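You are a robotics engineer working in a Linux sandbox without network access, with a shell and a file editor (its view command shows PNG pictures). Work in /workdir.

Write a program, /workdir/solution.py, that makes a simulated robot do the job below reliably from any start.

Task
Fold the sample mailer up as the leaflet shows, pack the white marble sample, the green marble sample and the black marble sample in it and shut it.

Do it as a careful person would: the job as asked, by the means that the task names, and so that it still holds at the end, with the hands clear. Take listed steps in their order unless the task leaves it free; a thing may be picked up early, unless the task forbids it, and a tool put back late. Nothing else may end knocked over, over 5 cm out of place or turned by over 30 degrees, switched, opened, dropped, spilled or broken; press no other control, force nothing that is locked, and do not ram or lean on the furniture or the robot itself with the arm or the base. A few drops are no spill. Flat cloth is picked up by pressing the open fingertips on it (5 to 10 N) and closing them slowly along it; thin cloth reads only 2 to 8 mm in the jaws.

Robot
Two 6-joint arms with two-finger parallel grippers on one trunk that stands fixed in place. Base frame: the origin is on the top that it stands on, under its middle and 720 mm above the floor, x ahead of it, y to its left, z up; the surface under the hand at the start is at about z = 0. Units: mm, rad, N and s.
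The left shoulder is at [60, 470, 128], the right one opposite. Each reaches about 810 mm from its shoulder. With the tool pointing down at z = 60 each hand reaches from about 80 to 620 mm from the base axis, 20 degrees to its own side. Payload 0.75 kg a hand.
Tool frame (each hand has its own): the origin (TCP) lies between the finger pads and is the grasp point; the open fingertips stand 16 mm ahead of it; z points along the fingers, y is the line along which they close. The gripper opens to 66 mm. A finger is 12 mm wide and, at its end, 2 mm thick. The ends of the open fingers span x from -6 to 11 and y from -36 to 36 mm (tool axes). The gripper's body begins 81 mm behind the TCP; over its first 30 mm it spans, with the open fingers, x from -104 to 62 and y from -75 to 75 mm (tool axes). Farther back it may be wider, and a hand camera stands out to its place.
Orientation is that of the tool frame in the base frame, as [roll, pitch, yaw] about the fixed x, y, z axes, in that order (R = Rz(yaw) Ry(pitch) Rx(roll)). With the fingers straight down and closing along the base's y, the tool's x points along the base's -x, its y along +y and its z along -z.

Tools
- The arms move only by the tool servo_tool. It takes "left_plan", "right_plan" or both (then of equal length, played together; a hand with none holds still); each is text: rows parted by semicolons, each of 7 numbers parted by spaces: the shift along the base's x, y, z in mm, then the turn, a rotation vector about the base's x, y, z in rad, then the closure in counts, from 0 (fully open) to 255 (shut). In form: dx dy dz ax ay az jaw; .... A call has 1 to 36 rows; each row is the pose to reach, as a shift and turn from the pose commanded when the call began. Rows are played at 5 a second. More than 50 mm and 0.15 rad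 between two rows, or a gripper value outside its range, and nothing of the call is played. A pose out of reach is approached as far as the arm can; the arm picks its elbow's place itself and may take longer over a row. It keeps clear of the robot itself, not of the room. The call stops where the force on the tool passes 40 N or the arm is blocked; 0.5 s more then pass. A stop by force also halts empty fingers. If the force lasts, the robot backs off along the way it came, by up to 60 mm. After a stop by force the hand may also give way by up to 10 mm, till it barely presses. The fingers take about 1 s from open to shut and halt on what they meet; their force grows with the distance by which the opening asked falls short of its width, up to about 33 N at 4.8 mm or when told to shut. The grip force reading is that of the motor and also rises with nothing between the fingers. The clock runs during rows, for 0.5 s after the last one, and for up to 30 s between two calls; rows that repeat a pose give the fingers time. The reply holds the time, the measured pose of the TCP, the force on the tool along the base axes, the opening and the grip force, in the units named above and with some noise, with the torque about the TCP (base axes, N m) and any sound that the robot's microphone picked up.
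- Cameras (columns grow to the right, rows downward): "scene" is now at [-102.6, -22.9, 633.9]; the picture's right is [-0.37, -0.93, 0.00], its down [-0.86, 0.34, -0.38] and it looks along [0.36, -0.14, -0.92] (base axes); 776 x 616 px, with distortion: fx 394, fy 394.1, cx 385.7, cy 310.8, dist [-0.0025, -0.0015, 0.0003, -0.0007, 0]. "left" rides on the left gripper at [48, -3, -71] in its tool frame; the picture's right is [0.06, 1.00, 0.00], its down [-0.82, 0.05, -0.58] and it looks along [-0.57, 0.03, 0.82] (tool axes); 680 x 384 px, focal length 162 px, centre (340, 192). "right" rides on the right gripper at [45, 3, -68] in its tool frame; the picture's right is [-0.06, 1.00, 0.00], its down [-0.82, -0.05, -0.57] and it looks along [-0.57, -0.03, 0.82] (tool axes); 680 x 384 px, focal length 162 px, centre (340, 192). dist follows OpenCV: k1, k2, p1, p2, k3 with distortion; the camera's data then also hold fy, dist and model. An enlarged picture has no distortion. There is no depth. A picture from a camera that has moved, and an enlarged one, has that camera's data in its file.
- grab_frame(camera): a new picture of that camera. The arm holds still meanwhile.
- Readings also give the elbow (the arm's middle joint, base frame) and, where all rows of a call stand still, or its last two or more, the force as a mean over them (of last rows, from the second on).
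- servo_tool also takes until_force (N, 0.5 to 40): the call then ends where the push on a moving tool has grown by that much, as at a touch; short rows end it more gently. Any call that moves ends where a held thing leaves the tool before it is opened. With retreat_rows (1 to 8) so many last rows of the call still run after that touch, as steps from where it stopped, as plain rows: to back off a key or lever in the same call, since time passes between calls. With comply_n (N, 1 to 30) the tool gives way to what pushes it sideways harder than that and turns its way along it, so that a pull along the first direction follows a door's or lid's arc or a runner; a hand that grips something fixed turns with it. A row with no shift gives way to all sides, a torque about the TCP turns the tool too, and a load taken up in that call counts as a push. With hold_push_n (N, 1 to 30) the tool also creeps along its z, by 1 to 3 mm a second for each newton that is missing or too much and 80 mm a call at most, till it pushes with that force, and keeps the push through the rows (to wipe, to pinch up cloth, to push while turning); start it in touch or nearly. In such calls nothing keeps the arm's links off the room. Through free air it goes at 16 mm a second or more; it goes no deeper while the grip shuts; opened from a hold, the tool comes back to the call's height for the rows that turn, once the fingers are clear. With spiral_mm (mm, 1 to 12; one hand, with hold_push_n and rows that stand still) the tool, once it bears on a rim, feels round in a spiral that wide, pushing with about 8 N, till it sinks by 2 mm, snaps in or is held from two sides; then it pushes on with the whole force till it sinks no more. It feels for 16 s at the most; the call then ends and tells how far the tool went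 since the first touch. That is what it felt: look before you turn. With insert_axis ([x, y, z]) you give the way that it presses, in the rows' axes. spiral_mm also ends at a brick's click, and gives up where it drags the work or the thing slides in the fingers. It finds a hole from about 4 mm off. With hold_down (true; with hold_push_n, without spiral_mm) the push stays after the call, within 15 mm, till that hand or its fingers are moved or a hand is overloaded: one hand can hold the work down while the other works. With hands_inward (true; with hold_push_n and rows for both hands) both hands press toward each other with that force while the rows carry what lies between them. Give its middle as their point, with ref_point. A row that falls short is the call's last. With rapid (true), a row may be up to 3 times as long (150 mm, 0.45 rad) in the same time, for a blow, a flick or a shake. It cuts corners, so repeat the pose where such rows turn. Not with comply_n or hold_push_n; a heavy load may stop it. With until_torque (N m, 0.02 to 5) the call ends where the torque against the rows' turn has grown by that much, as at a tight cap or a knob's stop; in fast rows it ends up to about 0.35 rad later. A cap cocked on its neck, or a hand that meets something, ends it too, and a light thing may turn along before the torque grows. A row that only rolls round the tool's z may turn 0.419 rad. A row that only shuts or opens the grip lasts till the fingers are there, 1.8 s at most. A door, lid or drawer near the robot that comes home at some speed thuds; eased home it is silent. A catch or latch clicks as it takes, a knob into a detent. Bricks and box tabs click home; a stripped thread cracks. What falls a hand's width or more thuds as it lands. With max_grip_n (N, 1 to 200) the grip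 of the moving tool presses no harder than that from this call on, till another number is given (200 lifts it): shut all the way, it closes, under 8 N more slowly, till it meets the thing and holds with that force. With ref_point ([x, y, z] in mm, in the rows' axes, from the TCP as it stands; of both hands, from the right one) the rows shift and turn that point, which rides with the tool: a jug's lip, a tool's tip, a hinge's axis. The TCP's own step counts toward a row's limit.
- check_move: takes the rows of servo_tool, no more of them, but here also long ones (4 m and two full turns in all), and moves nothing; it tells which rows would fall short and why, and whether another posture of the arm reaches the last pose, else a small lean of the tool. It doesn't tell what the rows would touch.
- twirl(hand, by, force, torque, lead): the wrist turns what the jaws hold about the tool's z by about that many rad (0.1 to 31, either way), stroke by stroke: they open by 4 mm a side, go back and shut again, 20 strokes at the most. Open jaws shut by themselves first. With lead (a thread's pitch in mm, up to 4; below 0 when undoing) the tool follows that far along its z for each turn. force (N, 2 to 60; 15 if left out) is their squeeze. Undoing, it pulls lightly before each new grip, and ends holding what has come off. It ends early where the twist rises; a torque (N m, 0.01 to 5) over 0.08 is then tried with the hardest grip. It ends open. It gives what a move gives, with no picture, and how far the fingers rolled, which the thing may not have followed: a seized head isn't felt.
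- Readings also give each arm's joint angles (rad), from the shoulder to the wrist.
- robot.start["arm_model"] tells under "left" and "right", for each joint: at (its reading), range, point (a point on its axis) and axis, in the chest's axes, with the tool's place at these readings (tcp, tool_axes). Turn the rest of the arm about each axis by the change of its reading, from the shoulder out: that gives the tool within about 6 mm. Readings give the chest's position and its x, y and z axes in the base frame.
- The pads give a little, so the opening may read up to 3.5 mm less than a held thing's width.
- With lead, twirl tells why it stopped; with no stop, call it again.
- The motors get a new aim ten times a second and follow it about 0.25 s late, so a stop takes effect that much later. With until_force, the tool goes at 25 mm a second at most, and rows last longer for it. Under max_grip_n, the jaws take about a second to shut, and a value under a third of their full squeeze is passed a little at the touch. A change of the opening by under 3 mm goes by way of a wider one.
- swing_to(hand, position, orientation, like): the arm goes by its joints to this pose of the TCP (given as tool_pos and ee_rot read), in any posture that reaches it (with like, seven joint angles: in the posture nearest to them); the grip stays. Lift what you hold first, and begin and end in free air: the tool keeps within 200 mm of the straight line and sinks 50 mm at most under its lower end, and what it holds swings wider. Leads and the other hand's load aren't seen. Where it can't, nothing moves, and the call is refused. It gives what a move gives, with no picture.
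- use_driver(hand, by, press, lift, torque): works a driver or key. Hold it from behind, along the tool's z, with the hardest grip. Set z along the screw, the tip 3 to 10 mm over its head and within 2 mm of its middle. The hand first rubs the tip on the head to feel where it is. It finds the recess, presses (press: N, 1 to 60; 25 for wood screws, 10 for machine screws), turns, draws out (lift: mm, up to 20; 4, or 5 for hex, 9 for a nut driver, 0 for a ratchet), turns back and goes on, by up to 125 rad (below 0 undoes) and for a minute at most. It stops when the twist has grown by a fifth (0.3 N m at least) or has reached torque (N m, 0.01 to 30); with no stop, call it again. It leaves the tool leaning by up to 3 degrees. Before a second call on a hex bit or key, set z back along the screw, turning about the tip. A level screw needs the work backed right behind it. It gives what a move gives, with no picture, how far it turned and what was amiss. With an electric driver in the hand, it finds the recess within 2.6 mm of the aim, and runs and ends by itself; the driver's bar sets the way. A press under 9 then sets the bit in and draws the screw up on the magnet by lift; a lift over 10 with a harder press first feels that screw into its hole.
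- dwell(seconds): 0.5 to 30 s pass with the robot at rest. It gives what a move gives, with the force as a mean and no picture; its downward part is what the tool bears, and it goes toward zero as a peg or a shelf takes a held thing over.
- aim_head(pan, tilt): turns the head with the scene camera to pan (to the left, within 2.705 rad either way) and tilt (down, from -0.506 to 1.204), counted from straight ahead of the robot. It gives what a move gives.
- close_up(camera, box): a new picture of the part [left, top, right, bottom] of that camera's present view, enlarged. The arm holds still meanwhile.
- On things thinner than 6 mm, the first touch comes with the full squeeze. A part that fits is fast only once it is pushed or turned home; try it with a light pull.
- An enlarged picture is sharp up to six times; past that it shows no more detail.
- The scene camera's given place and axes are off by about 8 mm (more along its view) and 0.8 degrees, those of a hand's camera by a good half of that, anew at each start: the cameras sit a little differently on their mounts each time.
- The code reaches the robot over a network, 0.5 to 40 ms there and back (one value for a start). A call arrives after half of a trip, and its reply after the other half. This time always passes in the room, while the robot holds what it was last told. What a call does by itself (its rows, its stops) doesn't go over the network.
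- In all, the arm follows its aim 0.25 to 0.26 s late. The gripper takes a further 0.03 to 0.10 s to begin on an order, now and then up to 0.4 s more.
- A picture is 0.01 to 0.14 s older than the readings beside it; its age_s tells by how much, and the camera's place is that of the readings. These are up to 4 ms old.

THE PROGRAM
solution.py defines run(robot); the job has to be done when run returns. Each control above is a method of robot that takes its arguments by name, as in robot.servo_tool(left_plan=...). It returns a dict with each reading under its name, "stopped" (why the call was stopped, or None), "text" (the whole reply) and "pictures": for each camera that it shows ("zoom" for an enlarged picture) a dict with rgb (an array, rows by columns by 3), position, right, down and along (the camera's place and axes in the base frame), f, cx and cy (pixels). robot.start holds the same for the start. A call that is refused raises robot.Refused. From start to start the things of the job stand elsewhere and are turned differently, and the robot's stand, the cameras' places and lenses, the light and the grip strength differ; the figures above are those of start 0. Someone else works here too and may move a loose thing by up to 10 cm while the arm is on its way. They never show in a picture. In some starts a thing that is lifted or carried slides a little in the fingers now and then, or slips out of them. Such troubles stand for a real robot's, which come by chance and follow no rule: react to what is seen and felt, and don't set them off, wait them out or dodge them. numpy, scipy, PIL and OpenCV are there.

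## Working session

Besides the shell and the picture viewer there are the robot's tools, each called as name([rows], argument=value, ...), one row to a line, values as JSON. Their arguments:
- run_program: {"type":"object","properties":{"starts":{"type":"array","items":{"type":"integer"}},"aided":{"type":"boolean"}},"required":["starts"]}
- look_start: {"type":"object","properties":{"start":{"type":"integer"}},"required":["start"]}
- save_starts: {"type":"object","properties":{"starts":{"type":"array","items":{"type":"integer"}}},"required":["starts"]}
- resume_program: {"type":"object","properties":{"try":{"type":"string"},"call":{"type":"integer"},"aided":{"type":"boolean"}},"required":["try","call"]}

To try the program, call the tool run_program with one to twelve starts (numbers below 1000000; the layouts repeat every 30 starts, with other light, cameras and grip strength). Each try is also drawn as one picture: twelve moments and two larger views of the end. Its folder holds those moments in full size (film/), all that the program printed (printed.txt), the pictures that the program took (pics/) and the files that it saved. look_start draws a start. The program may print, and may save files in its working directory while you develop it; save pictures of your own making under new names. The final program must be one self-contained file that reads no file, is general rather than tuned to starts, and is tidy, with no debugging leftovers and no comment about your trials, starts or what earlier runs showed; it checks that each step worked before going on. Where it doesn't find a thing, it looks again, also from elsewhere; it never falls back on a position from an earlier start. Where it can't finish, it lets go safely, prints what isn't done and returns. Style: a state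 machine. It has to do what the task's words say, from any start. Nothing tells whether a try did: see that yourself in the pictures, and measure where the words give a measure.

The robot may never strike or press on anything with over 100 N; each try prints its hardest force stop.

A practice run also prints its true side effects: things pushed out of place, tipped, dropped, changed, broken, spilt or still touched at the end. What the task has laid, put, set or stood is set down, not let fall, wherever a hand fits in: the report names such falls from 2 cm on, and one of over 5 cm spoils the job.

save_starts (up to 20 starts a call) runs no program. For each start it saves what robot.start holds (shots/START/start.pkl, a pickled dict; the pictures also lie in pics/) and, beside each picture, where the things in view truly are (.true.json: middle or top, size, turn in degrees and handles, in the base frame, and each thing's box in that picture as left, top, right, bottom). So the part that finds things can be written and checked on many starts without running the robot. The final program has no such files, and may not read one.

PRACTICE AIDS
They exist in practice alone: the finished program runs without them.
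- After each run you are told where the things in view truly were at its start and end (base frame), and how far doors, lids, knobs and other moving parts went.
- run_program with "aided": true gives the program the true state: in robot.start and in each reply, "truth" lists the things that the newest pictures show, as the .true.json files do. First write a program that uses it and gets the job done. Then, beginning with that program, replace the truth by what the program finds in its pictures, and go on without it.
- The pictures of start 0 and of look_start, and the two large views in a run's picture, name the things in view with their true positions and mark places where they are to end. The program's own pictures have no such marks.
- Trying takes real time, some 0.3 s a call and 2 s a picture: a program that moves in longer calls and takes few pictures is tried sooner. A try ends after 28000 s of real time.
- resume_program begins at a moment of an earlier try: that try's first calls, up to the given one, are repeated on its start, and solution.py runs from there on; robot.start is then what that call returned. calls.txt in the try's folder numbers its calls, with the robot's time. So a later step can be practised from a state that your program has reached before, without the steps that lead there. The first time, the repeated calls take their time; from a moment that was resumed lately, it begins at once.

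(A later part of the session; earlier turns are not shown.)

```bash
cd /workdir; cat dev/x_lid.py; echo ----; cat dev/e22.py dev/e23.py
```

```text
def stand_back(j,h,bw=73):
    b=j.body; s=SIDE[h]; R=side_axes(h,60,-90,90); P=lambda u,v:Pose((u+2,s*v,122),R,SHUT); u0=WALL_U+122/np.tan(np.radians(bw))
    b.travel(j.box,122,**{h:P(u0+16,170)}); b.move(j.box,step=14,**{h:P(u0+16,108)}); b.move(j.box,step=8,**{h:P(WALL_U-4,108)},linger=1); expect(j,bw=88); show(b,h,'stand',j.box); snap(j,'stood',130,(30,0,60))
    b.move(j.box,step=3,**{h:P(WALL_U+22,108)}); b.move(j.box,**{h:P(WALL_U+24,190)}); expect(j,bw=85); snap(j,'left',130,(30,0,60))
def roll2(j,h):
    b=j.body; s=SIDE[h]; U=-15; o=OTHER[h]
    def B(v,z,L,gap,x=(0,0)):
        return Pose((U,s*(v+gap/2*cos(L)),z-gap/2*sin(L)),side_axes(h,L,-90,180),gap,push=(0,s*x[0],x[1]))
    arc=lambda t,r:(WALL_V+r*cos(t)+3*sin(t),1.5+r*sin(t)-3*cos(t))
    b.travel(j.box,70,**{h:B(235,70,20,0)})
    b.move(j.box,step=14,**{h:[B(*arc(15,140),20,0),B(*arc(18,120),20,0)]+[B(*arc(t,r),22,g) for t,r,g in ((35,115,0),(50,110,20),(65,106,45),(80,106,66),(90,106,66))]}); expect(j,**{h[0]+'ow':90}); snap(j,'upright',110,(0,s*70,50))
    def R(psi):
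        v0=np.interp(psi,(0,90),(WALL_V,WALL_V-7)); r=np.interp(psi,(0,90,180),(47,41,42)); off=np.interp(psi,(0,90,180),(3,1.5,1.5))
        v,z=v0-r*sin(psi)+off*cos(psi),59.5+r*cos(psi)+off*sin(psi); L=np.interp(psi,(90,150,160),(22,4,0))
        return B(v,z,L,min(66,(np.interp(psi,(120,160),(96,94))-v)/cos(L)),(-2*cos(psi)*(psi<90),-2*sin(psi)*(psi<130)))
    for a0,a1 in ((0,65),(65,135),(135,160)):
        b.move(j.box,step=8,**{h:[R(p) for p in np.linspace(a0,a1,8)[1:]]}); expect(j,**{h[0]+'wt':min(a1,90),h[0]+'iw':max(a1-90,0)}); show(b,h,a1,j.box); snap(j,'roll',110,(0,s*70,50))
    expect(j,**{h[0]+'iw':90}); return lock(j,h)
def lock(j,h):
    b=j.body; s=SIDE[h]; b.heard=''
    def P(z,gap,f=0): return Pose((-15,s*85,z),side_axes(h,0,-90,180),gap,push=(0,0,-f))
    for grip in (7,7,20,7):
        b.move(j.box,step=2,linger=6,options=dict(max_grip_n=grip),**{h:P(21,0)}); show(b,h,'light',j.box); snap(j,'',90,(0,s*70,30))
        b.move(j.box,step=2,linger=1,**{h:[P(19,0,6),P(16,0,10)]}); show(b,h,'down',j.box); snap(j,'',90,(0,s*70,30))
        b.move(j.box,linger=3,**{h:P(18,20)})
        if 'click' in b.heard: break
    b.move(j.box,linger=1,options=dict(max_grip_n=200),**{h:P(18,32)}); b.move(j.box,**{h:P(80,32)}); snap(j,'free',110,(0,s*70,50)); return 'click' in b.heard
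def pack(j):
    b=j.body; h='left'; R=leaning(10,0,90); b.picture('scene') ; S=sorted([t for t in Body.truth if t['name']=='marble sample'],key=lambda t:-t['centre'][0]) if Body.truth else [dict(centre=c,yaw=90) for c in ((150,275),(90,270),(30,270))]
    log([(t['centre'],t['yaw']) for t in S])
    for k,(t,v) in enumerate(zip(S,(-27,27,0))):
        F=Frame(*t['centre'][:2],wrap(t['yaw']+90,180)-90); F.origin+=[-6,3,0]*np.array(Body.truth is not None)*0
        b.travel(F,90,left=Pose((0,0,45),R,56)); b.move(F,step=12,left=Pose((1,0,5))); b.move(left=Pose(gap=0),linger=4); show(b,h,'got',F)
        b.travel(j.box,100,left=Pose((6,v,85),R)); b.move(j.box,step=14,left=Pose((6,v,14))); b.settle(h); b.move(j.box,step=3,linger=1,left=Pose((6,v,7))); show(b,h,'set',j.box)
        b.move(left=Pose(gap=41),linger=3); b.move(j.box,step=14,left=Pose((6,v,28)))
        if k==1:
            b.move(j.box,linger=3,left=Pose((6,0,28),gap=0)); b.move(j.box,step=8,left=[Pose((6,0,8))]+[Pose(gap=g) for g in (15,25,35,45,52,58)],linger=2); b.move(j.box,left=Pose(gap=50),linger=1)
        b.move(j.box,left=Pose((0,v*(k!=1),90))); snap(j,'packed',100,(0,0,30)); log([(t['centre'],t['yaw']) for t in Body.truth or [] if t['name']=='marble sample'])
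def hold_side(j,o):
    b=j.body; s=SIDE[o]; R=side_axes(o,22,0,90); P=vec(-25,s*85,38)
    b.travel(j.box,100,**{o:Pose(P-45*R[:,2],R,32)}); b.move(j.box,step=12,**{o:Pose(P)}); b.move(linger=4,**{o:Pose(gap=0)}); press(j,o,8)
def tuck(j,h,top=105):
    b=j.body; s=SIDE[h]
    def P(t,gap,v=55):
        c=Crease((WALL_U+np.interp(t,(0,15,60),(10,-6,0)),s*v),180); c.at[2]=169
        return Pose(c.point(26,90+t),rot_y(-t)@side_axes(h,80,-90,90),gap)
    b.travel(j.box,190,**{h:P(0,50,140)}); b.move(j.box,step=15,**{h:P(0,50)}); b.move(linger=4,**{h:Pose(gap=0)}); show(b,h,'tuck',j.box)
    for t0,t1 in ((0,20),(20,50),(50,top)):
        b.move(j.box,step=6,**{h:[P(t,0) for t in np.linspace(t0,t1,6)[1:]]}); expect(j,tf=t1); snap(j,t1,130,(30,0,120))
    b.call('dwell',seconds=4); b.move(j.box,**{h:[P(t,0) for t in np.linspace(top,66,4)[1:]]}); expect(j,tf=66); b.move(linger=3,**{h:Pose(gap=24)}); b.move(j.box,**{h:P(66,24,150)}); snap(j,'free',130,(30,0,120))
def wing(j,h,last=13):
    b=j.body; s=SIDE[h]; R=side_axes(h,60,-90,90); key=h[0]+'lw'
    def P(u,v,gap=OPEN): return Pose((u+gap/2,s*v,108),R,gap)
    def A(w): return P(np.interp(w,(30,90,140),(44,52,58))-40*sin(w)+2*cos(w),WING_V+40*cos(w)+3*sin(w))
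    b.travel(j.box,115,**{h:P(88,165)}); b.move(j.box,step=14,**{h:P(88,114)})
    for way,w in (([P(45,114)],15),([A(35)],35),([A(x) for x in (50,65,80,95)],95),([A(x) for x in (110,125,135)],135)):
        b.move(j.box,step=8,**{h:way}); expect(j,**{key:w}); snap(j,w,130,(30,0,100))
    b.move(j.box,step=3,linger=2,**{h:Pose((66-last,s*48,108),R,last).__class__((65-last/2,s*48,108),R,last)}); expect(j,**{key:160}); show(b,h,'pinch',j.box); b.call('dwell',seconds=5); snap(j,'held',130,(30,0,100))
    b.move(j.box,step=4,linger=2,**{h:P(10,48)}); b.move(j.box,step=14,**{h:P(10,150)}); expect(j,**{key:92}); snap(j,'free',130,(30,0,100))
def fork(lam,t,lean,r2,v=0,h='left'):
    e=lambda a:vec(-sin(a),0,cos(a)); n=lambda a:vec(cos(a),0,sin(a))
    C=vec(WALL_U,v,59.5)+109.6*e(lam); z=vec(sin(lean),0,-cos(lean)); y=vec(cos(lean),0,sin(lean))
    f2=C+r2*e(lam+t)+1.5*n(lam+t); return f2,y,z,C,e(lam),n(lam)
def shut(j,h='left'):
    b=j.body; s=SIDE[h]
    def P(lam,t,r2=26,gap=None,f=0):
        lean=np.interp(lam,(32,75),(0,25)); f2,y,z,C,e,n=fork(lam,t,lean,r2,s*40)
        if gap is None: gap=(C+1.5*n-f2)@n/(y@n)
        return Pose(f2+gap/2*y,rot_y(-lean)@side_axes(h,20,-90,-90),gap)
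    first=P(-4,50,gap=50); b.travel(j.box,215,**{h:Pose(first.at+[0,0,20],first.axes,50)})
    for way in ([(-4,50,26,50),(0,75,26,44),(4,100,26,36),(8,115,26,30)],[(16,115),(24,115)],[(32,115),(40,115)],[(48,115),(56,115,24)],[(64,115,22),(75,115,20)]):
        b.move(j.box,step=7,**{h:[P(*p) for p in way]}); expect(j,l=way[-1][0],tf=way[-1][1]); show(b,h,way[-1],j.box); snap(j,'',130,(0,0,90))
    g=b.arms[h].goal; R=side_axes(h,20,-90,-90); tip=j.box.local(g.at)+g.gap/2*vec(cos(25),0,sin(25))
    b.move(j.box,step=5,**{h:Pose(tip-[33,0,0],R,OPEN)}); snap(j,'',130,(0,0,60))
    b.move(j.box,step=5,**{h:[Pose((-28-33,s*40,66),push=(0,0,-3)),Pose((-28-33,s*40,60),push=(0,0,-8))]}); expect(j,l=90,tf=90); show(b,h,'down',j.box); b.call('dwell',seconds=5); snap(j,'down',130,(0,0,60))
    b.move(j.box,step=4,**{h:Pose((-28-33,s*40,85))}); b.move(j.box,**{h:Pose((-28-33,s*60,150))}); snap(j,'free',130,(0,0,60)); home(j,h,over=150); b.call('dwell',seconds=5); snap(j,'end',100,(0,0,40))
def grip_tuck2(j,o,bw,to=89):
    b=j.body; back=Crease((WALL_U,SIDE[o]*48),180); r=TUCK_U-WALL_U+22
    def P(x,gap,dv=0,f=0): return Pose(back.point(r,x)+[0,SIDE[o]*dv,0],rot_y(90-x)@side_axes(o,30,-90,90),gap,push=-f*back.out(x))
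    b.travel(j.box,150,**{o:P(bw,60,110)}); b.move(j.box,step=15,**{o:P(bw,60)}); b.move(j.box,**{o:[P(bw,g) for g in (45,30,20,10,0)]},linger=3)
    b.move(j.box,step=5,**{o:[P(bw,0,0,6),P(to,0,0,6)]},linger=1); expect(j,bw=to); show(b,o,'tuck',j.box)
def ungrip_tuck(j,o):
    b=j.body; a=b.arms[o]; b.move(**{o:[Pose(a.goal.at)]+[Pose(gap=g) for g in (6,10,15,22,36,50)]},linger=1); b.move(j.box,**{o:Pose(j.box.local(a.goal.at)+[0,SIDE[o]*110,0])})
def lock(j,h):
    b=j.body; s=SIDE[h]; b.heard=''
    def P(z,gap,f=0): return Pose((-15,s*85,z),side_axes(h,0,-90,180),gap,push=(0,0,-f))
    for k in range(3):
        b.move(j.box,step=2,linger=5,options=dict(max_grip_n=18),**{h:P(20,0)}); show(b,h,'medium',j.box); snap(j,'',90,(0,s*70,30))
        b.move(j.box,linger=1,**{h:P(20,16)}); b.move(j.box,linger=4,options=dict(max_grip_n=7),**{h:P(20,0)})
        b.move(j.box,step=2,linger=1,**{h:[P(19,0,6),P(16,0,10)]}); show(b,h,'down',j.box); snap(j,'',90,(0,s*70,30))
        b.move(j.box,linger=3,**{h:P(18,20)})
        if 'click' in b.heard: break
    b.move(j.box,linger=1,options=dict(max_grip_n=200),**{h:P(18,32)}); b.move(j.box,**{h:P(80,32)}); snap(j,'free',110,(0,s*70,50)); return 'click' in b.heard
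def pack(j):
    b=j.body; h='left'; R=leaning(14,0,90); b.picture('scene') ; S=sorted([t for t in Body.truth if t['name']=='marble sample'],key=lambda t:-t['centre'][0]) if Body.truth else [dict(centre=c,yaw=90) for c in ((150,275),(90,270),(30,270))]
    for k,(t,v) in enumerate(zip(S,(-27,27,0))):
        F=Frame(t['centre'][0]-12,t['centre'][1]+5,wrap(t['yaw']+90,180)-90)
        b.travel(F,90,left=Pose((-8,0,40),R,62)); b.move(F,step=8,left=Pose((1,0,6))); show(b,h,'at',F); b.move(left=Pose(gap=0),linger=4); show(b,h,'got',F)
        b.travel(j.box,100,left=Pose((0,v,85),R)); b.move(j.box,step=14,left=Pose((6,v,16))); b.settle(h); b.move(j.box,step=3,linger=1,left=Pose((6,v,8))); show(b,h,'set',j.box)
        b.move(left=Pose(gap=41),linger=3); b.move(j.box,step=14,left=Pose((6,v,28)))
        if k==1:
            b.move(j.box,linger=3,left=Pose((6,0,28),gap=0)); b.move(j.box,step=8,left=[Pose((6,0,9))]+[Pose(gap=g) for g in (15,25,35,45,52,58)],linger=2); b.move(j.box,left=Pose(gap=50),linger=1)
        b.move(j.box,left=Pose((0,v*(k!=1),90))); snap(j,'packed',100,(0,0,30)); log([(t['centre'],t['yaw']) for t in Body.truth or [] if t['name']=='marble sample'])
LID_AT=59
def wing_pose(h,w,gap,back=0,u=LID_AT):
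    R=side_axes(h,30,-90+w,-90); return Pose(vec(u-27*sin(w),SIDE[h]*(WING_V+27*cos(w)),122)-back*R[:,2],R,gap)
def grip_wing(j,h,u=63):
    b=j.body; b.travel(j.box,170,**{h:wing_pose(h,0,44,50,u)}); b.move(j.box,step=12,**{h:wing_pose(h,0,44,0,u)}); b.move(j.box,step=1,linger=3,**{h:wing_pose(h,0,0)}); show(b,h,'wing',j.box)
def tuck(j,h,top=105):
    b=j.body; s=SIDE[h]
    def P(t,gap,v=55):
        c=Crease((LID_AT,s*v),180); c.at[2]=169
        return Pose(c.point(26,90+t),rot_y(-t)@side_axes(h,80,-90,90),gap)
    b.travel(j.box,190,**{h:P(0,50,140)}); b.move(j.box,step=15,**{h:P(0,50)}); b.move(linger=4,**{h:Pose(gap=0)}); show(b,h,'tuck',j.box)
    for t0,t1 in ((0,30),(30,top)):
        b.move(j.box,step=6,**{h:[P(t,0) for t in np.linspace(t0,t1,6)[1:]]}); expect(j,tf=t1); show(b,h,t1,j.box); snap(j,t1,130,(30,0,120))
    b.move(j.box,**{h:[P(t,0) for t in np.linspace(top,60,4)[1:]]}); expect(j,tf=60); b.move(linger=3,**{h:Pose(gap=24)}); b.move(j.box,**{h:P(60,24,150)}); snap(j,'free',130,(30,0,120))
def wings(j,top=104):
    b=j.body; arc=lambda h,a,c:[wing_pose(h,w,0) for w in np.linspace(a,c,5)[1:]]
    b.move(j.box,**{h:arc(h,0,55) for h in HANDS}); expect(j,llw=55,rlw=55); snap(j,'55',130,(30,0,100))
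    for h in HANDS:
        b.move(j.box,**{h:arc(h,55,top)}); expect(j,**{h[0]+'lw':top}); show(b,h,'top',j.box); snap(j,'top',130,(30,0,100)); b.move(j.box,**{h:arc(h,top,55)}); expect(j,**{h[0]+'lw':55})
    b.move(j.box,linger=3,**{h:wing_pose(h,55,24) for h in HANDS}); b.move(j.box,**{h:wing_pose(h,55,24,60) for h in HANDS}); snap(j,'free',130,(30,0,100))
HINGE=vec(56,0,59.5)
def wing_fork(h,lam,a,out=0,lift=0):
    e,n,v=vec(-sin(lam),0,cos(lam)),vec(cos(lam),0,sin(lam)),vec(0,SIDE[h],0)
    f2=HINGE+a*e-31*n+(74+out)*v; f1=HINGE+a*e+2*n+(52+out)*v; y=(f1-f2)/norm(f1-f2)
    z=-cos(62)*(22*n+33*v)/np.hypot(22,33)-sin(62)*e; y=y*SIDE[h]*FORK
    return Pose((f1+f2)/2-lift*z,np.c_[np.cross(y,z),y,z],norm(f1-f2))
FORK=-1
def lid_down(j):
    b=j.body; both=lambda *way:{h:[wing_fork(h,*p) for p in way] for h in HANDS}
    b.travel(j.box,170,**{h:wing_fork(h,-3,80,42,20) for h in HANDS}); b.move(j.box,step=7,**both((-3,80,42),(-3,79,20),(0,77,0))); expect(j,llw=96,rlw=96); snap(j,'forked',130,(30,0,100))
    for way in ([(8,73),(16,69),(22,67)],[(30,66),(38,66)],[(46,66),(52,66)]):
        b.move(j.box,step=6,**both(*way)); expect(j,l=way[-1][0]); show(b,'left',way[-1],j.box); snap(j,'',130,(0,0,90))
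def shut(j,h='left'):
    b=j.body; s=SIDE[h]; o=OTHER[h]
    def P(lam,t,r2=26,more=0):
        lean=np.interp(lam,(32,75),(0,25)); f2,y,z,C,e,n=fork(lam,t,lean,r2,s*40)
        gap=(C+1.5*n-f2)@n/(y@n)+more
        return Pose(f2+gap/2*y,rot_y(-lean)@side_axes(h,20,-90,-90),gap)
    b.move(j.box,**{h:[wing_fork(h,52,70,20,5),wing_fork(h,52,70,30,50)]}); snap(j,'one off',130,(0,0,90))
    first=P(50,45,30,14); b.travel(j.box,160,**{h:Pose(first.at+[0,0,12],first.axes,first.gap)})
    for k,way in enumerate(([(50,45,30,14),(51,65,29,8),(52,85,28,4)],[(52,100,27,2),(53,115,26)],[(58,115,24),(64,115,22)],[(70,115,21),(75,112,20)])):
        b.move(j.box,step=6,**{h:[P(*p) for p in way]}); expect(j,l=way[-1][0],tf=way[-1][1]); show(b,h,way[-1],j.box); snap(j,'',130,(0,0,90))
        if k==1: b.move(j.box,**{o:[wing_fork(o,52,70,20,5),wing_fork(o,52,70,70,50)]})
    g=b.arms[h].goal; R=side_axes(h,20,-90,-90); tip=j.box.local(g.at)+g.gap/2*vec(cos(25),0,sin(25))
    b.move(j.box,step=5,**{h:Pose(tip-[33,0,0],R,OPEN)}); snap(j,'',130,(0,0,60))
    b.move(j.box,step=5,**{h:[Pose((-28-33,s*40,66),push=(0,0,-3)),Pose((-28-33,s*40,60),push=(0,0,-6))]}); expect(j,l=90,tf=90); show(b,h,'down',j.box); b.call('dwell',seconds=5); snap(j,'down',130,(0,0,60))
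    b.move(j.box,step=4,**{h:Pose((-28-33,s*40,85))}); b.move(j.box,**{h:Pose((-28-33,s*60,150))}); snap(j,'free',130,(0,0,60)); home(j,*HANDS,over=150); b.call('dwell',seconds=5); snap(j,'end',100,(0,0,40))
def hold_rim(j,o,f=10):
    b=j.body; s=SIDE[o]; R=side_axes(o,25,-90,-90); P=vec(-5,s*89,62)
    b.travel(j.box,100,**{o:Pose(P+[0,s*12,20],R,40)}); b.move(j.box,step=5,**{o:Pose(P+[0,0,5])}); b.settle(o); ok=b.touch_down(o,force=6); b.arms[o].bias[:]=0; press(j,o,f); return ok
def shut2(j,h,l0,t0=48):
    b=j.body; s=SIDE[h]; o=OTHER[h]; V=s*10; R=side_axes(h,20,-90,-90)
    def P(lam,t,r2=26,more=0):
        lean=np.interp(lam,(32,75),(0,25)); f2,y,z,C,e,n=fork(lam,t,lean,r2,V)
        gap=(C+1.5*n-f2)@n/(y@n)+more
        return Pose(f2+gap/2*y,rot_y(-lean)@R,gap)
    first=P(l0,t0-8,32,16); b.travel(j.box,200,**{h:Pose(first.at+[0,0,12],first.axes,first.gap)})
    for k,way in enumerate(([(l0,t0-8,32,16),(l0+2,65,30,8),(l0+4,85,28,4)],[(l0+6,100,27,2),(l0+8,115,26)],[(48,115,25),(56,115,24)],[(64,115,22),(70,115,21),(75,112,20)])):
        b.move(j.box,step=6,**{h:[P(*p) for p in way]}); expect(j,l=way[-1][0],tf=way[-1][1]); show(b,h,way[-1],j.box); snap(j,'',130,(0,0,90))
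    g=b.arms[h].goal; tip=j.box.local(g.at)+g.gap/2*vec(cos(25),0,sin(25))
    b.move(j.box,step=5,**{h:Pose(tip-[33,0,0],R,OPEN)}); snap(j,'',130,(0,0,60))
    b.move(j.box,step=5,**{h:[Pose((-28-33,V,68),push=(0,0,-3)),Pose((-28-33,V,63),push=(0,0,-6))]}); expect(j,l=90,tf=90); show(b,h,'down',j.box); snap(j,'down',130,(0,0,60)); mark(j,'down'); b.call('dwell',seconds=5)
    b.move(j.box,step=4,**{h:Pose((-28-33,V,85))}); b.move(j.box,**{h:Pose((-28-33,s*60,150))}); snap(j,'free',130,(0,0,60)); unhold(j,o); home(j,*HANDS,over=150); snap(j,'end',100,(0,0,40)); b.call('dwell',seconds=20); snap(j,'end',100,(0,0,40))
def squash_pose(h,v,gap,u=49): return Pose((u,SIDE[h]*v,118),side_axes(h,60,-90,90),gap)
def squash(j,h):
    b=j.body; key=h[0]+'lw'
    b.travel(j.box,135,**{h:squash_pose(h,135,40,50)})
    for v,w in ((80,86),(48,135)):
        b.move(j.box,step=8,**{h:squash_pose(h,v,40,50)}); expect(j,**{key:w}); show(b,h,v,j.box); snap(j,'',130,(30,0,100))
    b.move(j.box,step=1,linger=2,**{h:squash_pose(h,48,17,52)}); expect(j,**{key:155}); show(b,h,'pinch',j.box); snap(j,'',130,(30,0,100))
def unsquash(j,*hs):
    b=j.body; b.move(j.box,step=1,linger=2,options=dict(max_grip_n=200),**{h:squash_pose(h,48,44,48) for h in hs}); b.move(j.box,step=10,**{h:squash_pose(h,135,44,48) for h in hs}); expect(j,**{h[0]+'lw':88 for h in hs})
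def backstop(j,o):
    b=j.body; s=SIDE[o]; R=rot_x(-20*s)@leaning(42,180,-90*s)
    b.move(j.box,step=45,turn_step=7,**{o:[Pose((110,s*190,120))]})
    b.travel(j.box,60,**{o:Pose((95,s*150,45),R,OPEN)}); b.move(j.box,**{o:[Pose((85,0,32)),Pose((67,0,28))]}); b.settle(o)
def shut3(j,h,l0=0,t0=48):
    b=j.body; s=SIDE[h]; o=OTHER[h]; V=s*10; R=side_axes(h,20,-90,-90)
    def P(lam,t,r2=26,more=0):
        lean=np.interp(lam,(32,75),(0,25)); f2,y,z,C,e,n=fork(lam,t,lean,r2,V)
        gap=(C+1.5*n-f2)@n/(y@n)+more
        return Pose(f2+gap/2*y+[2,0,0],rot_y(-lean)@R,gap)
    first=P(l0,t0-8,34,16); b.travel(j.box,215,**{h:Pose(first.at+[0,0,12],first.axes,first.gap)})
    for k,way in enumerate(([(l0,t0-8,34,16),(l0+2,65,32,8),(l0+4,85,30,4)],[(l0+6,100,29,2),(l0+8,115,28)],[(16,115,28),(24,115,28)],[(32,115,28),(40,115,27)],[(48,115,26),(56,115,24)],[(64,115,22),(70,115,21),(75,112,20)])):
        b.move(j.box,step=6,**{h:[P(*p) for p in way]}); expect(j,l=way[-1][0],tf=way[-1][1]); show(b,h,way[-1],j.box); snap(j,'',130,(0,0,90))
    g=b.arms[h].goal; tip=j.box.local(g.at)+g.gap/2*vec(cos(25),0,sin(25))
    b.move(j.box,step=5,**{h:Pose(tip-[33,0,0],R,OPEN)}); snap(j,'',130,(0,0,60))
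    b.move(j.box,step=5,**{h:[Pose((-28-33,V,68),push=(0,0,-3)),Pose((-28-33,V,63),push=(0,0,-6))]}); expect(j,l=90,tf=90); show(b,h,'down',j.box); snap(j,'down',130,(0,0,60)); mark(j,'down'); b.call('dwell',seconds=5)
    b.move(j.box,step=4,**{h:Pose((-28-33,V,85))}); b.move(j.box,**{h:Pose((-28-33,s*60,150))}); snap(j,'free',130,(0,0,60)); unhold(j,o); home(j,*HANDS,over=150); snap(j,'end',100,(0,0,40)); b.call('dwell',seconds=20); snap(j,'end',100,(0,0,40))
def pack(j):
    b=j.body; h='left'; R=leaning(7,0,90)
    for k,v in enumerate((-27,27,0)):
        if k: home(j,h)
        b.picture('scene'); S=sorted([t for t in Body.truth if t['name']=='marble sample' and t['centre'][1]>150],key=lambda t:-t['centre'][0]) if Body.truth else [dict(centre=c,yaw=90) for c in ((150,275),(90,270),(30,270))][k:]
        t=S[0]; F=Frame(t['centre'][0]-12,t['centre'][1]+5,wrap(t['yaw']-60,180)+60)
        b.travel(F,90,left=Pose((-8,0,40),R,62)); b.move(F,step=8,left=Pose((-4,0,6))); show(b,h,'at',F); b.move(left=Pose(gap=0),linger=4); show(b,h,'got',F)
        b.travel(j.box,100,left=Pose((-6,v,85),R)); b.move(j.box,step=14,left=Pose((-1,v,16))); b.settle(h); b.move(j.box,step=3,linger=1,left=Pose((-1,v,8))); show(b,h,'set',j.box)
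        b.move(left=Pose(gap=41),linger=3); b.move(j.box,step=14,left=Pose((-1,v,28)))
        if k==1:
            b.move(j.box,linger=3,left=Pose((1,0,28),gap=0)); b.move(j.box,step=8,left=[Pose((2,0,9))]+[Pose(gap=g) for g in (15,25,35,45,52,58)],linger=2); b.move(j.box,left=Pose(gap=50),linger=1)
        b.move(j.box,left=Pose((-8,v*(k!=1),90))); snap(j,'packed',100,(0,0,30)); log([(t['centre'],t['yaw']) for t in Body.truth or [] if t['name']=='marble sample'])
def backstop(j,o):
    b=j.body; s=SIDE[o]; R=side_axes(o,34,-150,BROLL)
    b.move(j.box,step=45,turn_step=7,**{o:[Pose((85,s*175,120),gap=0)]})
    b.travel(j.box,60,**{o:Pose((90,s*150,45),R,SHUT)}); b.move(j.box,**{o:[Pose((78,0,32)),Pose((64,0,28))]}); b.settle(o)
BROLL=90
def shut4(j,h):
    b=j.body; s=SIDE[h]; o=OTHER[h]; V=s*8; R=side_axes(h,20,-90,-90)
    def P(lam,t,r2=26,more=0):
        lean=np.interp(lam,(20,70),(0,28)); f2,y,z,C,e,n=fork(lam,t,lean,r2,V)
        gap=(C+1.5*n-f2)@n/(y@n)+more
        return Pose(f2+gap/2*y+[2,0,0],rot_y(-lean)@R,gap)
    first=P(0,42,32,16); b.travel(j.box,215,**{h:Pose(first.at+[0,0,12],first.axes,first.gap)})
    def go(*way):
        b.move(j.box,step=6,**{h:[P(*p) for p in way]}); expect(j,l=way[-1][0],tf=way[-1][1]); show(b,h,way[-1],j.box); snap(j,'',130,(0,0,90))
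    go((0,42,32,16),(0,65,34,8),(0,85,36,4)); go((0,100,38,2))
    unsquash(j,o); snap(j,'left off',130,(0,0,90))
    go((5,104,38),(12,104,38),(20,104,38)); go((28,104,38),(36,104,38))
    backstop(j,o); mark(j,'stop')
    go((46,106,38),(56,110,38)); go((63,111,38)); go((70,110,34))
    g=b.arms[h].goal; tip=j.box.local(g.at)+g.gap/2*vec(cos(28),0,sin(28)); log('tip',tip)
    b.move(j.box,step=5,**{h:Pose(tip-[33,0,3],R,OPEN)}); snap(j,'',130,(0,0,60))
    b.move(j.box,step=5,**{h:[Pose((-20-33,V,68),push=(0,0,-3)),Pose((-20-33,V,62),push=(0,0,-5))]}); expect(j,l=90,tf=90); show(b,h,'down',j.box); snap(j,'down',130,(0,0,60)); mark(j,'down'); b.call('dwell',seconds=8)
    b.move(j.box,step=4,**{h:Pose((-20-33,V,85))}); b.move(j.box,**{h:Pose((-20-33,s*60,150)),o:Pose((80,-s*120,120))}); snap(j,'free',130,(0,0,60)); home(j,*HANDS,over=150); snap(j,'end',100,(0,0,40)); b.call('dwell',seconds=30); snap(j,'end',100,(0,0,40))
----
def run(robot):
    j=restore(robot,'043','tray'); b=j.body; expect(j,fw=88,bw=90,lfe=90,rfe=90,lbe=90,rbe=90,row=90,low=90,lwt=80,rwt=80,liw=100,riw=100)
    pack(j); home(j,'left'); relook(j,'packed',200); mark(j,'packed')
    grip_wing(j,'right'); tuck(j,'left'); grip_wing(j,'left',LID_AT)
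    arc=lambda h,a,c:[wing_pose(h,w,0) for w in np.linspace(a,c,5)[1:]]
    b.move(j.box,**{h:arc(h,0,55) for h in HANDS}); expect(j,llw=55,rlw=55)
    for h in HANDS:
        b.move(j.box,**{h:arc(h,55,104)+arc(h,104,55)})
    mark(j,'wings')
    for h in HANDS:
        b.move(j.box,linger=3,**{h:wing_pose(h,55,24)}); b.move(j.box,**{h:wing_pose(h,55,24,60)}); squash(j,h)
    b.call('dwell',seconds=6); unsquash(j,*HANDS); relook(j,'squashed',130,(30,0,100)); mark(j,'squashed')
    backstop(j,'right'); shut3(j,'left')
def run(robot):
    j=restore(robot,'047','wings'); b=j.body
    for h in HANDS[::-1]:
        b.move(j.box,linger=3,**{h:wing_pose(h,55,24)}); b.move(j.box,**{h:wing_pose(h,55,24,60)}); squash(j,h)
    unsquash(j,'right'); mark(j,'squashed')
    shut4(j,'right')
```

```bash
cd /workdir; cat dev/dbg.py dev/dry.py dev/L dev/D dev/mk.sh; ls runs | tail -20
```

```text
# ---- dev only
import pickle, json, time, os
np.set_printoptions(precision=1, suppress=True, linewidth=220)
_log = open('log.txt', 'a')
def log(*a): print('#%d' % Body.n, *a, file=_log, flush=True)
Body.n = 0; Body.truth = None
_call = Body.call
def _c(s, control, **k):
    r = _call(s, control, **k); Body.n += 1
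    if r.get('truth'): Body.truth = r['truth']
    if control in ('servo_tool', 'swing_to', 'dwell'):
        odd = [l for l in r['text'].split('\n') if not l.startswith(('time_s', 'left_', 'right_', 'left joints', 'right joints', 'chest', 'head', 'stops so far'))]
        if odd: log('!!', ' | '.join(odd)[:260])
    return r
Body.call = _c
def show(b, h, tag='', F=None):
    a = b.arms[h]; F = F or Frame()
    log(tag, h[0], 'aim', F.local(a.goal.at), 'err', (a.at - a.goal.at) @ F.axes, 'F', a.force @ F.axes, 'gap', a.gap)
def angles():
    return {''.join(w[0] for w in t['name'].split()[2:]): t['now'] for t in Body.truth or [] if 'now' in t and 'mailer' in t['name']}
def tbox():
    M = [t for t in Body.truth if t['name'] == 'sample mailer']
    return Frame(*M[0]['centre'][:2], M[0]['yaw'] + 90) if M else None
def mark(job, name):
    b = job.body; r = b.robot; b.robot = None
    pickle.dump((Body.n, _plain(job)), open('mark_%s.pkl' % name, 'wb')); b.robot = r; log('MARK', name)
def _plain(o):
    if type(o).__name__ in ('Job', 'Body', 'Arm', 'Pose', 'Frame', 'View', 'Mailer', 'Sample', 'Table'): return ('@', type(o).__name__, _plain(o.__dict__))
    if isinstance(o, dict): return {k: _plain(v) for k, v in o.items()}
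    if isinstance(o, list): return [_plain(v) for v in o]
    return o
def _rich(o):
    if isinstance(o, tuple) and len(o) == 3 and isinstance(o[0], str) and o[0] == '@':
        x = object.__new__(globals()[o[1]]); x.__dict__.update(_rich(o[2])); return x
    if isinstance(o, dict): return {k: _rich(v) for k, v in o.items()}
    if isinstance(o, list): return [_rich(v) for v in o]
    return o
def restore(robot, run, name):
    import glob
    Body.n, j = pickle.load(open(glob.glob('/workdir/runs/%s_*/mark_%s.pkl' % (run, name))[0], 'rb')); j = _rich(j); j.body.robot = robot
    return j
def snap(job, tag='', half=125, at=(20, 0, 40)):
    b = job.body; u, v = job.scene.pixels(job.box.world(at)); hh = half * 616 / 776
    u = min(max(u, half), 775 - half); v = min(max(v, hh), 615 - hh)
    p = b.call('close_up', camera='scene', box=[int(u - half), int(v - hh), int(u + half), int(v + hh)])['pictures']['zoom']
    cv2.imwrite('z%03d.png' % Body.n, p['rgb'][:, :, ::-1]); d = angles(); M = [t for t in Body.truth or [] if t['name'] == 'sample mailer']
    pickle.dump((_plain(View(p, job.scene.at, job.scene.axes)), _plain(job.box), Body.truth, {h: (a.at, a.axes, a.gap) for h, a in b.arms.items()}), open('z%03d.pkl' % Body.n, 'wb'))
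    log(tag, [(*m['centre'], m['yaw'] + 90, m['tilt']) for m in M], ' '.join('%s=%.0f' % kv for kv in sorted(d.items()) if abs(kv[1]) > .5))
    return d
_play = Body.play
def _p(s, rows, options):
    d = _play(s, rows, options)
    with open('loads.pkl', 'ab') as f:
        for h, a in s.arms.items():
            if d and not a.unsure:
                q = a.inverse(a.read_at, a.read_axes, a.joints); qc = a.inverse(*a.told, q); _, R, Jm = a.forward(q)
                pickle.dump(dict(n=Body.n, h=h, moved=h in rows, q=q, qc=qc, head=a.heading.copy(), push=a.goal.push, F=a.force, tau=-(Jm[:3].T @ a.force * 1e-3 + Jm[3:].T @ a.torque), err=a.at - a.goal.at, J=Jm, R=R), f)
    return d
Body.play = _p
_read = Arm.read
def _r(s, reply): s.torque = vec(*reply[s.hand + '_ft_torque']); _read(s, reply)
Arm.read = _r
_call2 = Body.call
def _c2(s, control, **k):
    r = _call2(s, control, **k)
    with open('texts.txt', 'a') as f: f.write('#%d %s %s\n%s\n' % (Body.n, control, sorted(r), r['text']))
    return r
Body.call = _c2
"""usage: dry.py  -- runs solution.py's run() on a kinematic stand-in and reports limits and clearances."""
import os,sys
os.makedirs('/tmp/dry',exist_ok=True); os.chdir('/tmp/dry')
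exec(open('/workdir/solution.py').read())
from scipy.spatial import cKDTree
def cuboid(x,y,z,d=7):
    g=np.stack(np.meshgrid(*[np.linspace(a,b,2+int(abs(b-a)/d)) for a,b in(x,y,z)],indexing='ij'),-1)
    m=np.ones(g.shape[:3],bool); m[1:-1,1:-1,1:-1]=False; return g[m]
BODY=np.vstack([cuboid((-30,30),(-75,75),(-127,-97)),cuboid((30,62),(-20,20),(-125,-87)),cuboid((-104,-30),(-25,25),(-140,-97)),cuboid((-32,32),(-32,32),(-250,-127),12)])
def fingers(gap):
    P=[(x*(6+5*min(s,65)/65),k*(gap/2+y*(2+.5*min(s,65))),-s) for s in np.arange(0,97,4.) for x in(-1,0,1) for y in(0,.33,.66,1) for k in(-1,1)]
    return np.array(P)
def cloud(a): return [a.at+P@a.axes.T for P in (fingers(a.goal.gap),BODY)]
def links(a):
    q=a.joints; axes,off=np.eye(3),np.zeros(3); pts=[]
    for p,s,x in zip(a.points,a.shafts,q-a.zero):
        pts.append(axes@p+off); st=turn(s*x); off=axes@(p-st@p)+off; axes=axes@st
    return np.linspace(pts[2],pts[4],12)
GRID=np.stack(np.meshgrid(np.arange(-118,278,3.),np.arange(-215,216,3.)),-1).reshape(-1,2); LAB=panel_at(GRID); GRID=np.c_[GRID,np.full(len(GRID),1.5)][LAB>=0]; LAB=LAB[LAB>=0]
class Dry: job=None; quiet=False
def report(b,h,st):
    a=b.arms[h]; F,B=cloud(a); o=b.arms[OTHER[h]]; O=np.vstack(cloud(o)); A=np.vstack([F,B])
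    d={'hand':cKDTree(O).query(A)[0].min(),'pole':min(np.linalg.norm(A[:,:2],axis=1).min(),np.linalg.norm(links(a)[:,:2],axis=1).min()-30)-25,'table':B[:,2].min(),
       'arm':cKDTree(links(o)).query(np.vstack([A,links(a)]))[0].min()-35}
    j=Dry.job
    if j is not None and hasattr(j,'mailer'):
        ax,of=j.mailer.placing(); P=np.einsum('nij,nj->ni',ax[LAB],GRID)+of[LAB]; up=P[:,2]>5
        if up.any():
            for nm,C in(('body',B),('fing',F)):
                x=cKDTree(C).query(P[up])[0]
                for k in set(LAB[up][x<12]): d[nm+':'+NAMES[k]]=x[LAB[up]==k].min()-1.5
    for k,v in d.items(): st[k]=min(st.get(k,1e9),v)
    st.setdefault('q',[]).append(a.joints.copy())
def play(s,rows,options):
    S={h:{} for h in rows}
    for k in range(len(next(iter(rows.values())))):
        for h in rows:
            a=s.arms[h]; p=rows[h][k]; q=a.joints
            for f in(.34,.67,1): q=a.joints_for(a.goal.toward(p,f),q)
            a.joints=q; a.read_at,a.read_axes,_=a.forward(q); a.correct(); a.goal=p; a.gap=p.gap; a.force=-p.push; a.unsure=False
            if norm(a.at-p.at)>1: S[h]['MISS']=norm(a.at-p.at)
        for h in rows: report(s,h,S[h])
    for h,st in S.items():
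        Q=np.array(st.pop('q')); a=s.arms[h]; m=np.minimum(Q-a.range[:,0],a.range[:,1]-Q).min(0)
        bad=['j%d lim %.2f'%(i+1,m[i]) for i in range(6) if m[i]<.2]+(['j5 %.2f'%np.abs(Q[:,4]).min()] if np.abs(Q[:,4]).min()<.25 else [])
        bad+=['%s %.0f'%kv for kv in st.items() if kv[1]<(12 if ':' in kv[0] or kv[0]=='table' else 25) or kv[0]=='MISS']
        if bad or not Dry.quiet: print('  ',h[0],(Dry.job.box.local(a.at) if Dry.job else a.at).round(),'q456',Q[-1,3:].round(1),' '.join(bad))
    return True
def swing(s,h,at,axes,like=None):
    a=s.arms[h]; q=a.posture(Pose(at,axes))
    p=Pose(at,axes,a.goal.gap); a.joints=a.joints_for(p,q); a.read_at,a.read_axes,_=a.forward(a.joints); a.correct(); a.goal=p
Body.picture=lambda s,c:None; Body.play=play; Body.swing=swing; Body.settle=lambda s,*h,**k:None; Body.call=lambda s,*a,**k:{}; Body.touch_down=lambda s,*a,**k:True
_restore=restore
def restore(*a): Dry.job=_restore(*a); return Dry.job
def mark(*a): pass
def show(*a): pass
def snap(j,tag='',*a): return {}
def relook(j,tag='',*a,**k): return {}
def log(*a): pass
def note(*a): print(*a)
Dry.quiet='-v' not in sys.argv
run(None)
#!/bin/bash
d=$(ls -d /workdir/runs/* | tail -1); echo $d; tail -n ${1:-60} $d/log.txt | sed 's/\[(\([0-9.-]*\), \([0-9.-]*\), 2.0, \([0-9.-]*\), 0)\]/@\1,\2,\3/; s/  */ /g; s/\.0,/,/g' | cut -c1-${2:-200}; tail -n 1 $d/printed.txt | cut -c1-200
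#!/bin/bash
python3 /workdir/dev/dry.py | sed 's/fing:[a-z]* [a-z ]*[0-9-]*//g' | grep -E 'j[0-9]|body|hand|pole|arm|MISS|table|Error'
#!/bin/bash
cd /workdir/dev; cat "$@" > ../solution.py
030_start29
031_start29
032_start29
033_start29
034_start29
035_start29
036_start29
037_start29
038_start29
039_start29
040_start29
041_start29
042_start29
043_start29
044_start29
045_start29
046_start29
047_start29
048_start29
049_start29
```

View /workdir/start0/pics/000_scene.png

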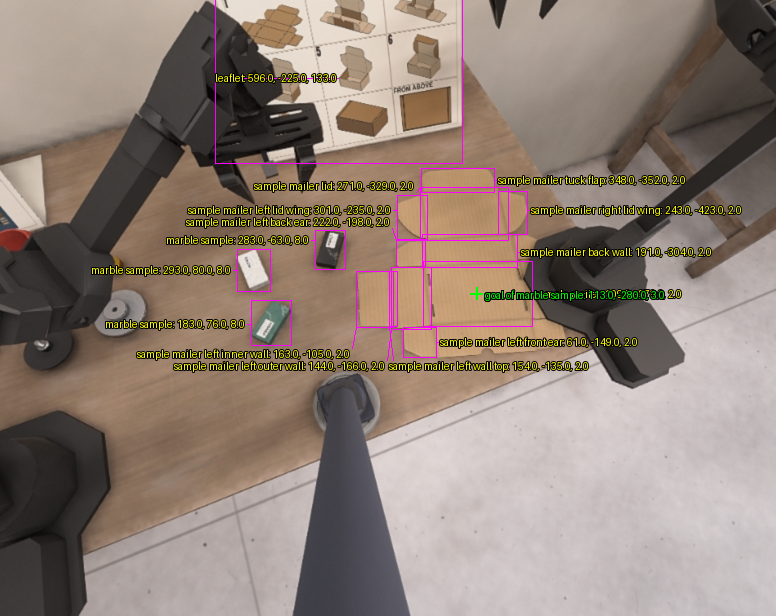

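```bash
cd /workdir; cat dev/mont.py; cat dev/e13.py dev/e12.py dev/e18.py; ls runs/049_start29 runs/049_start29/pics | head -60; cat runs/049_start29/printed.txt | tail -20; python3 - <<'E'
import json
T=json.load(open('/workdir/shots/0/pics/000_scene.true.json')); T=T if isinstance(T,list) else T['things']
for t in T: print({k:v for k,v in t.items() if k!='box'})
E
```

```text
import sys,glob,cv2,numpy as np
# usage: mont.py cols scale files...
cols=int(sys.argv[1]); sc=float(sys.argv[2]); ims=[]
for f in sys.argv[3:]:
    im=cv2.imread(f)
    if ims and 0: pass
    im=cv2.resize(im,None,fx=sc,fy=sc,interpolation=cv2.INTER_AREA)
    cv2.putText(im,f.split('/')[-1][:-4],(4,16),0,.55,(0,0,255),2); ims.append(im)
H=max(i.shape[0] for i in ims);W=max(i.shape[1] for i in ims)
ims=[cv2.copyMakeBorder(i,0,H-i.shape[0],0,W-i.shape[1],0) for i in ims]
while len(ims)%cols: ims.append(ims[0]*0)
cv2.imwrite('/workdir/view/a.png',np.vstack([np.hstack(ims[k:k+cols]) for k in range(0,len(ims),cols)]))
def run(robot):
    j=restore(robot,'021','A'); b=j.body; expect(j); h='left'
    for k in HANDS: b.swing(k,HOME[k].at,DOWN)
    hold(j,'right',(160,-20),leaning(35,45,180),force=18)
    lift_edge(j,h,Crease((TUCK_U,0),180),51.1,50,leaning(45,180),steps=[18,22,26,30,35,42,50])
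    b.move(j.box,left=Pose((300,0,70))); unhold(j,'right'); snap(j,'tuck',200,(60,0,40)); home(j,'left','right')
    hold(j,'left',(10,30),leaning(30,-120,0),force=18)
    lift_edge(j,'right',Crease((-WALL_U,-50),0),58.2,60,leaning(45,0,0),steps=[60])
    b.move(j.box,right=Pose((-130,-60,90))); unhold(j,'left'); snap(j,'front',200,(60,0,40))
def tips(j,h,name):
    b=j.body; a=b.arms[h]; v=hand_view(a,b.picture(h)); c=v.pixels(a.at); w=45
    p=b.call('close_up',camera=h,box=[int(c[0]-w),int(c[1]-w*384/680),int(c[0]+w),int(c[1]+w*384/680)])['pictures']['zoom']
    im=(255*(p['rgb']/255.)**.6).astype(np.uint8); cv2.imwrite(name+'.png',im[:,:,::-1])
def run(robot):
    j=restore(robot,'021','A'); b=j.body; expect(j); h='left'; a=b.arms[h]
    for k in HANDS: b.swing(k,HOME[k].at,DOWN)
    b.travel(j.box,60,left=Pose((180,60,25),leaning(0,180),12)); tips(j,h,'tip1'); b.move(left=Pose(gap=0),linger=2); tips(j,h,'tip2'); b.travel(j.box,60,left=Pose((300,0,60),leaning(30,180),30))
    hold(j,'right',(150,-20),leaning(35,45,180)); c=Crease((TUCK_U,0),180); L=51.1
    for lean,gap,N in ((25,30,5),(35,30,5),(45,30,5),(52,66,5),(45,0,5),(10,40,5),(45,30,9),(52,66,9)):
        R=leaning(lean,180)
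        b.travel(j.box,25,**{h:Pose(finger(c.point(L+10,0)+12*UP,R,gap),R,gap)}); b.move(j.box,step=5,**{h:Pose(finger(c.point(L+10,0)+2*UP,R,gap))})
        b.touch_down(h,force=5); a.bias[:]=0; dz=a.at[2]-finger(c.at,R,gap)[2]
        def P(r,z,N=0,T=0): return Pose(finger(c.point(r,0),R,gap)+(dz+z)*UP,R,gap,push=(-N,0,T))
        b.move(j.box,step=3,**{h:[P(L+10,0,0,-4),P(L,0,2,-4),P(L,0,N,-4)]},linger=1); p0=a.at.copy(); show(b,h,'lean %d gap %d N %d dz %.1f'%(lean,gap,N,dz),j.box)
        o=[]
        for z,T in((0,-2),(0,0),(1.5,0),(3,.5),(5,1),(7,1.5),(9,2)):
            b.move(j.box,**{h:P(L,z,N,T)}); b.picture('scene'); d=(a.at-p0)@j.box.axes; o.append('%s F%s %.1f'%(d,(a.force@j.box.axes).round().astype(int),angles().get('tf',-9)))
            if d[0]<-6: break
        for x in o: log('      ',x)
        b.move(j.box,**{h:[P(L+12,10)]})
def run(robot):
    j=restore(robot,'040','tray'); b=j.body; j.box=Frame(246,-8,3.2); h='left'; s=1; a=b.arms[h]
    def P(z,gap,L=0,f=0): return Pose((-15,85,z),side_axes(h,L,-90,180),gap,push=(0,0,-f))
    b.travel(j.box,100,left=P(75,30)); b.move(j.box,step=12,left=P(18,30)); b.settle(h); show(b,h,'in',j.box); snap(j,'',90,(0,70,30))
    b.move(j.box,left=P(18,0),linger=6,options=dict(max_grip_n=7)); show(b,h,'light',j.box); snap(j,'',90,(0,70,30))
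    for z,f in ((17,6),(15,10),(12,12),(9,12)):
        b.move(j.box,step=2,left=P(z,0,0,f),linger=1); show(b,h,'down',j.box); snap(j,'',90,(0,70,30))
    b.move(j.box,left=P(9,0),linger=4,options=dict(max_grip_n=200)); show(b,h,'hard',j.box); snap(j,'',90,(0,70,30))
    b.move(j.box,left=P(9,30),linger=3); b.move(j.box,left=P(80,30)); snap(j,'',90,(0,70,30)); home(j,h); snap(j,'',70,(0,70,30)); mark(j,'t')
runs/049_start29:
calls.txt
film
film.png
loads.pkl
log.txt
mark_down.pkl
mark_squashed.pkl
mark_stop.pkl
pics
printed.txt
solution.py
texts.txt
z674.pkl
z674.png
z676.pkl
z676.png
z678.pkl
z678.png
z686.pkl
z686.png
z688.pkl
z688.png
z690.pkl
z690.png
z698.pkl
z698.png
z700.pkl
z700.png
z703.pkl
z703.png
z705.pkl
z705.png
z707.pkl
z707.png
z717.pkl
z717.png
z719.pkl
z719.png
z721.pkl
z721.png
z723.pkl
z723.png
z725.pkl
z725.png
z729.pkl
z729.png
z733.pkl
z733.png
z735.pkl
z735.png

runs/049_start29/pics:
742_zoom.json
742_zoom.png
744_zoom.json
744_zoom.png
746_zoom.json
746_zoom.png
754_zoom.json
{'name': 'sample mailer', 'centre': [109.0, -279.0, 2.0], 'size': [176.0, 113.0, 3.0], 'yaw': -107.0, 'tilt': 0, 'foot_top_z': [0.0, 3.0]}
{'name': 'marble sample', 'centre': [293.0, 80.0, 8.0], 'size': [70.0, 35.0, 16.0], 'yaw': 5.0, 'tilt': 0, 'foot_top_z': [0.0, 16.0]}
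{'name': 'sample mailer inside', 'top': [113.0, -280.0, 3.0], 'size': [132.0, 86.0], 'yaw': -107.0}
{'name': 'marble sample', 'centre': [183.0, 76.0, 8.0], 'size': [70.0, 35.0, 16.0], 'yaw': 133.0, 'tilt': 0, 'foot_top_z': [0.0, 16.0]}
{'name': 'marble sample', 'centre': [283.0, -63.0, 8.0], 'size': [70.0, 35.0, 16.0], 'yaw': -33.0, 'tilt': 0, 'foot_top_z': [0.0, 16.0]}
{'name': 'sample mailer left inner wall', 'centre': [163.0, -105.0, 2.0], 'handles': [[169.0, -85.0, 2.0]], 'moves': 'turns', 'axis': [0.96, -0.29, 0.0], 'pivot': [155.0, -132.0, 2.0], 'now': 0.0, 'shut_open': [90.0, 0.0]}
{'name': 'sample mailer left wall top', 'centre': [154.0, -135.0, 2.0], 'moves': 'turns', 'axis': [0.96, -0.29, 0.0], 'pivot': [153.0, -139.0, 2.0], 'now': 0.0, 'shut_open': [90.0, 0.0]}
{'name': 'sample mailer left back ear', 'centre': [222.0, -198.0, 2.0], 'handles': [[224.0, -179.0, 2.0]], 'moves': 'turns', 'axis': [0.96, -0.29, 0.0], 'pivot': [217.0, -223.0, 2.0], 'now': 0.0, 'shut_open': [90.0, 0.0]}
{'name': 'sample mailer left outer wall', 'centre': [144.0, -166.0, 2.0], 'moves': 'turns', 'axis': [0.96, -0.29, 0.0], 'pivot': [136.0, -194.0, 2.0], 'now': -0.0, 'shut_open': [90.0, 0.0]}
{'name': 'sample mailer left lid wing', 'centre': [301.0, -235.0, 2.0], 'handles': [[318.0, -220.0, 2.0]], 'moves': 'turns', 'axis': [0.96, -0.29, 0.0], 'pivot': [293.0, -254.0, 2.0], 'now': 0.0, 'shut_open': [90.0, 0.0]}
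{'name': 'sample mailer tuck flap', 'centre': [348.0, -352.0, 2.0], 'handles': [[365.0, -357.0, 2.0]], 'moves': 'turns', 'axis': [-0.29, -0.96, 0.0], 'pivot': [324.0, -345.0, 2.0], 'now': -0.0, 'shut_open': [90.0, 0.0]}
{'name': 'sample mailer lid', 'centre': [271.0, -329.0, 2.0], 'moves': 'turns', 'axis': [-0.29, -0.96, 0.0], 'pivot': [219.0, -312.0, 2.0], 'now': -0.0, 'shut_open': [90.0, 0.0]}
{'name': 'sample mailer right lid wing', 'centre': [243.0, -423.0, 2.0], 'handles': [[249.0, -445.0, 2.0]], 'moves': 'turns', 'axis': [-0.96, 0.29, 0.0], 'pivot': [247.0, -402.0, 2.0], 'now': 0.0, 'shut_open': [90.0, 0.0]}
{'name': 'sample mailer left front ear', 'centre': [61.0, -149.0, 2.0], 'handles': [[71.0, -131.0, 2.0]], 'moves': 'turns', 'axis': [0.96, -0.29, 0.0], 'pivot': [52.0, -172.0, 2.0], 'now': -0.0, 'shut_open': [90.0, 0.0]}
{'name': 'leaflet', 'centre': [596.0, -225.0, 133.0], 'size': [420.0, 193.0, 265.0], 'yaw': -97.0, 'tilt': 0, 'foot_top_z': [0.0, 265.0]}
{'name': 'sample mailer back wall', 'centre': [191.0, -304.0, 2.0], 'moves': 'turns', 'axis': [-0.29, -0.96, 0.0], 'pivot': [163.0, -295.0, 2.0], 'now': -0.0, 'shut_open': [90.0, 0.0]}
```

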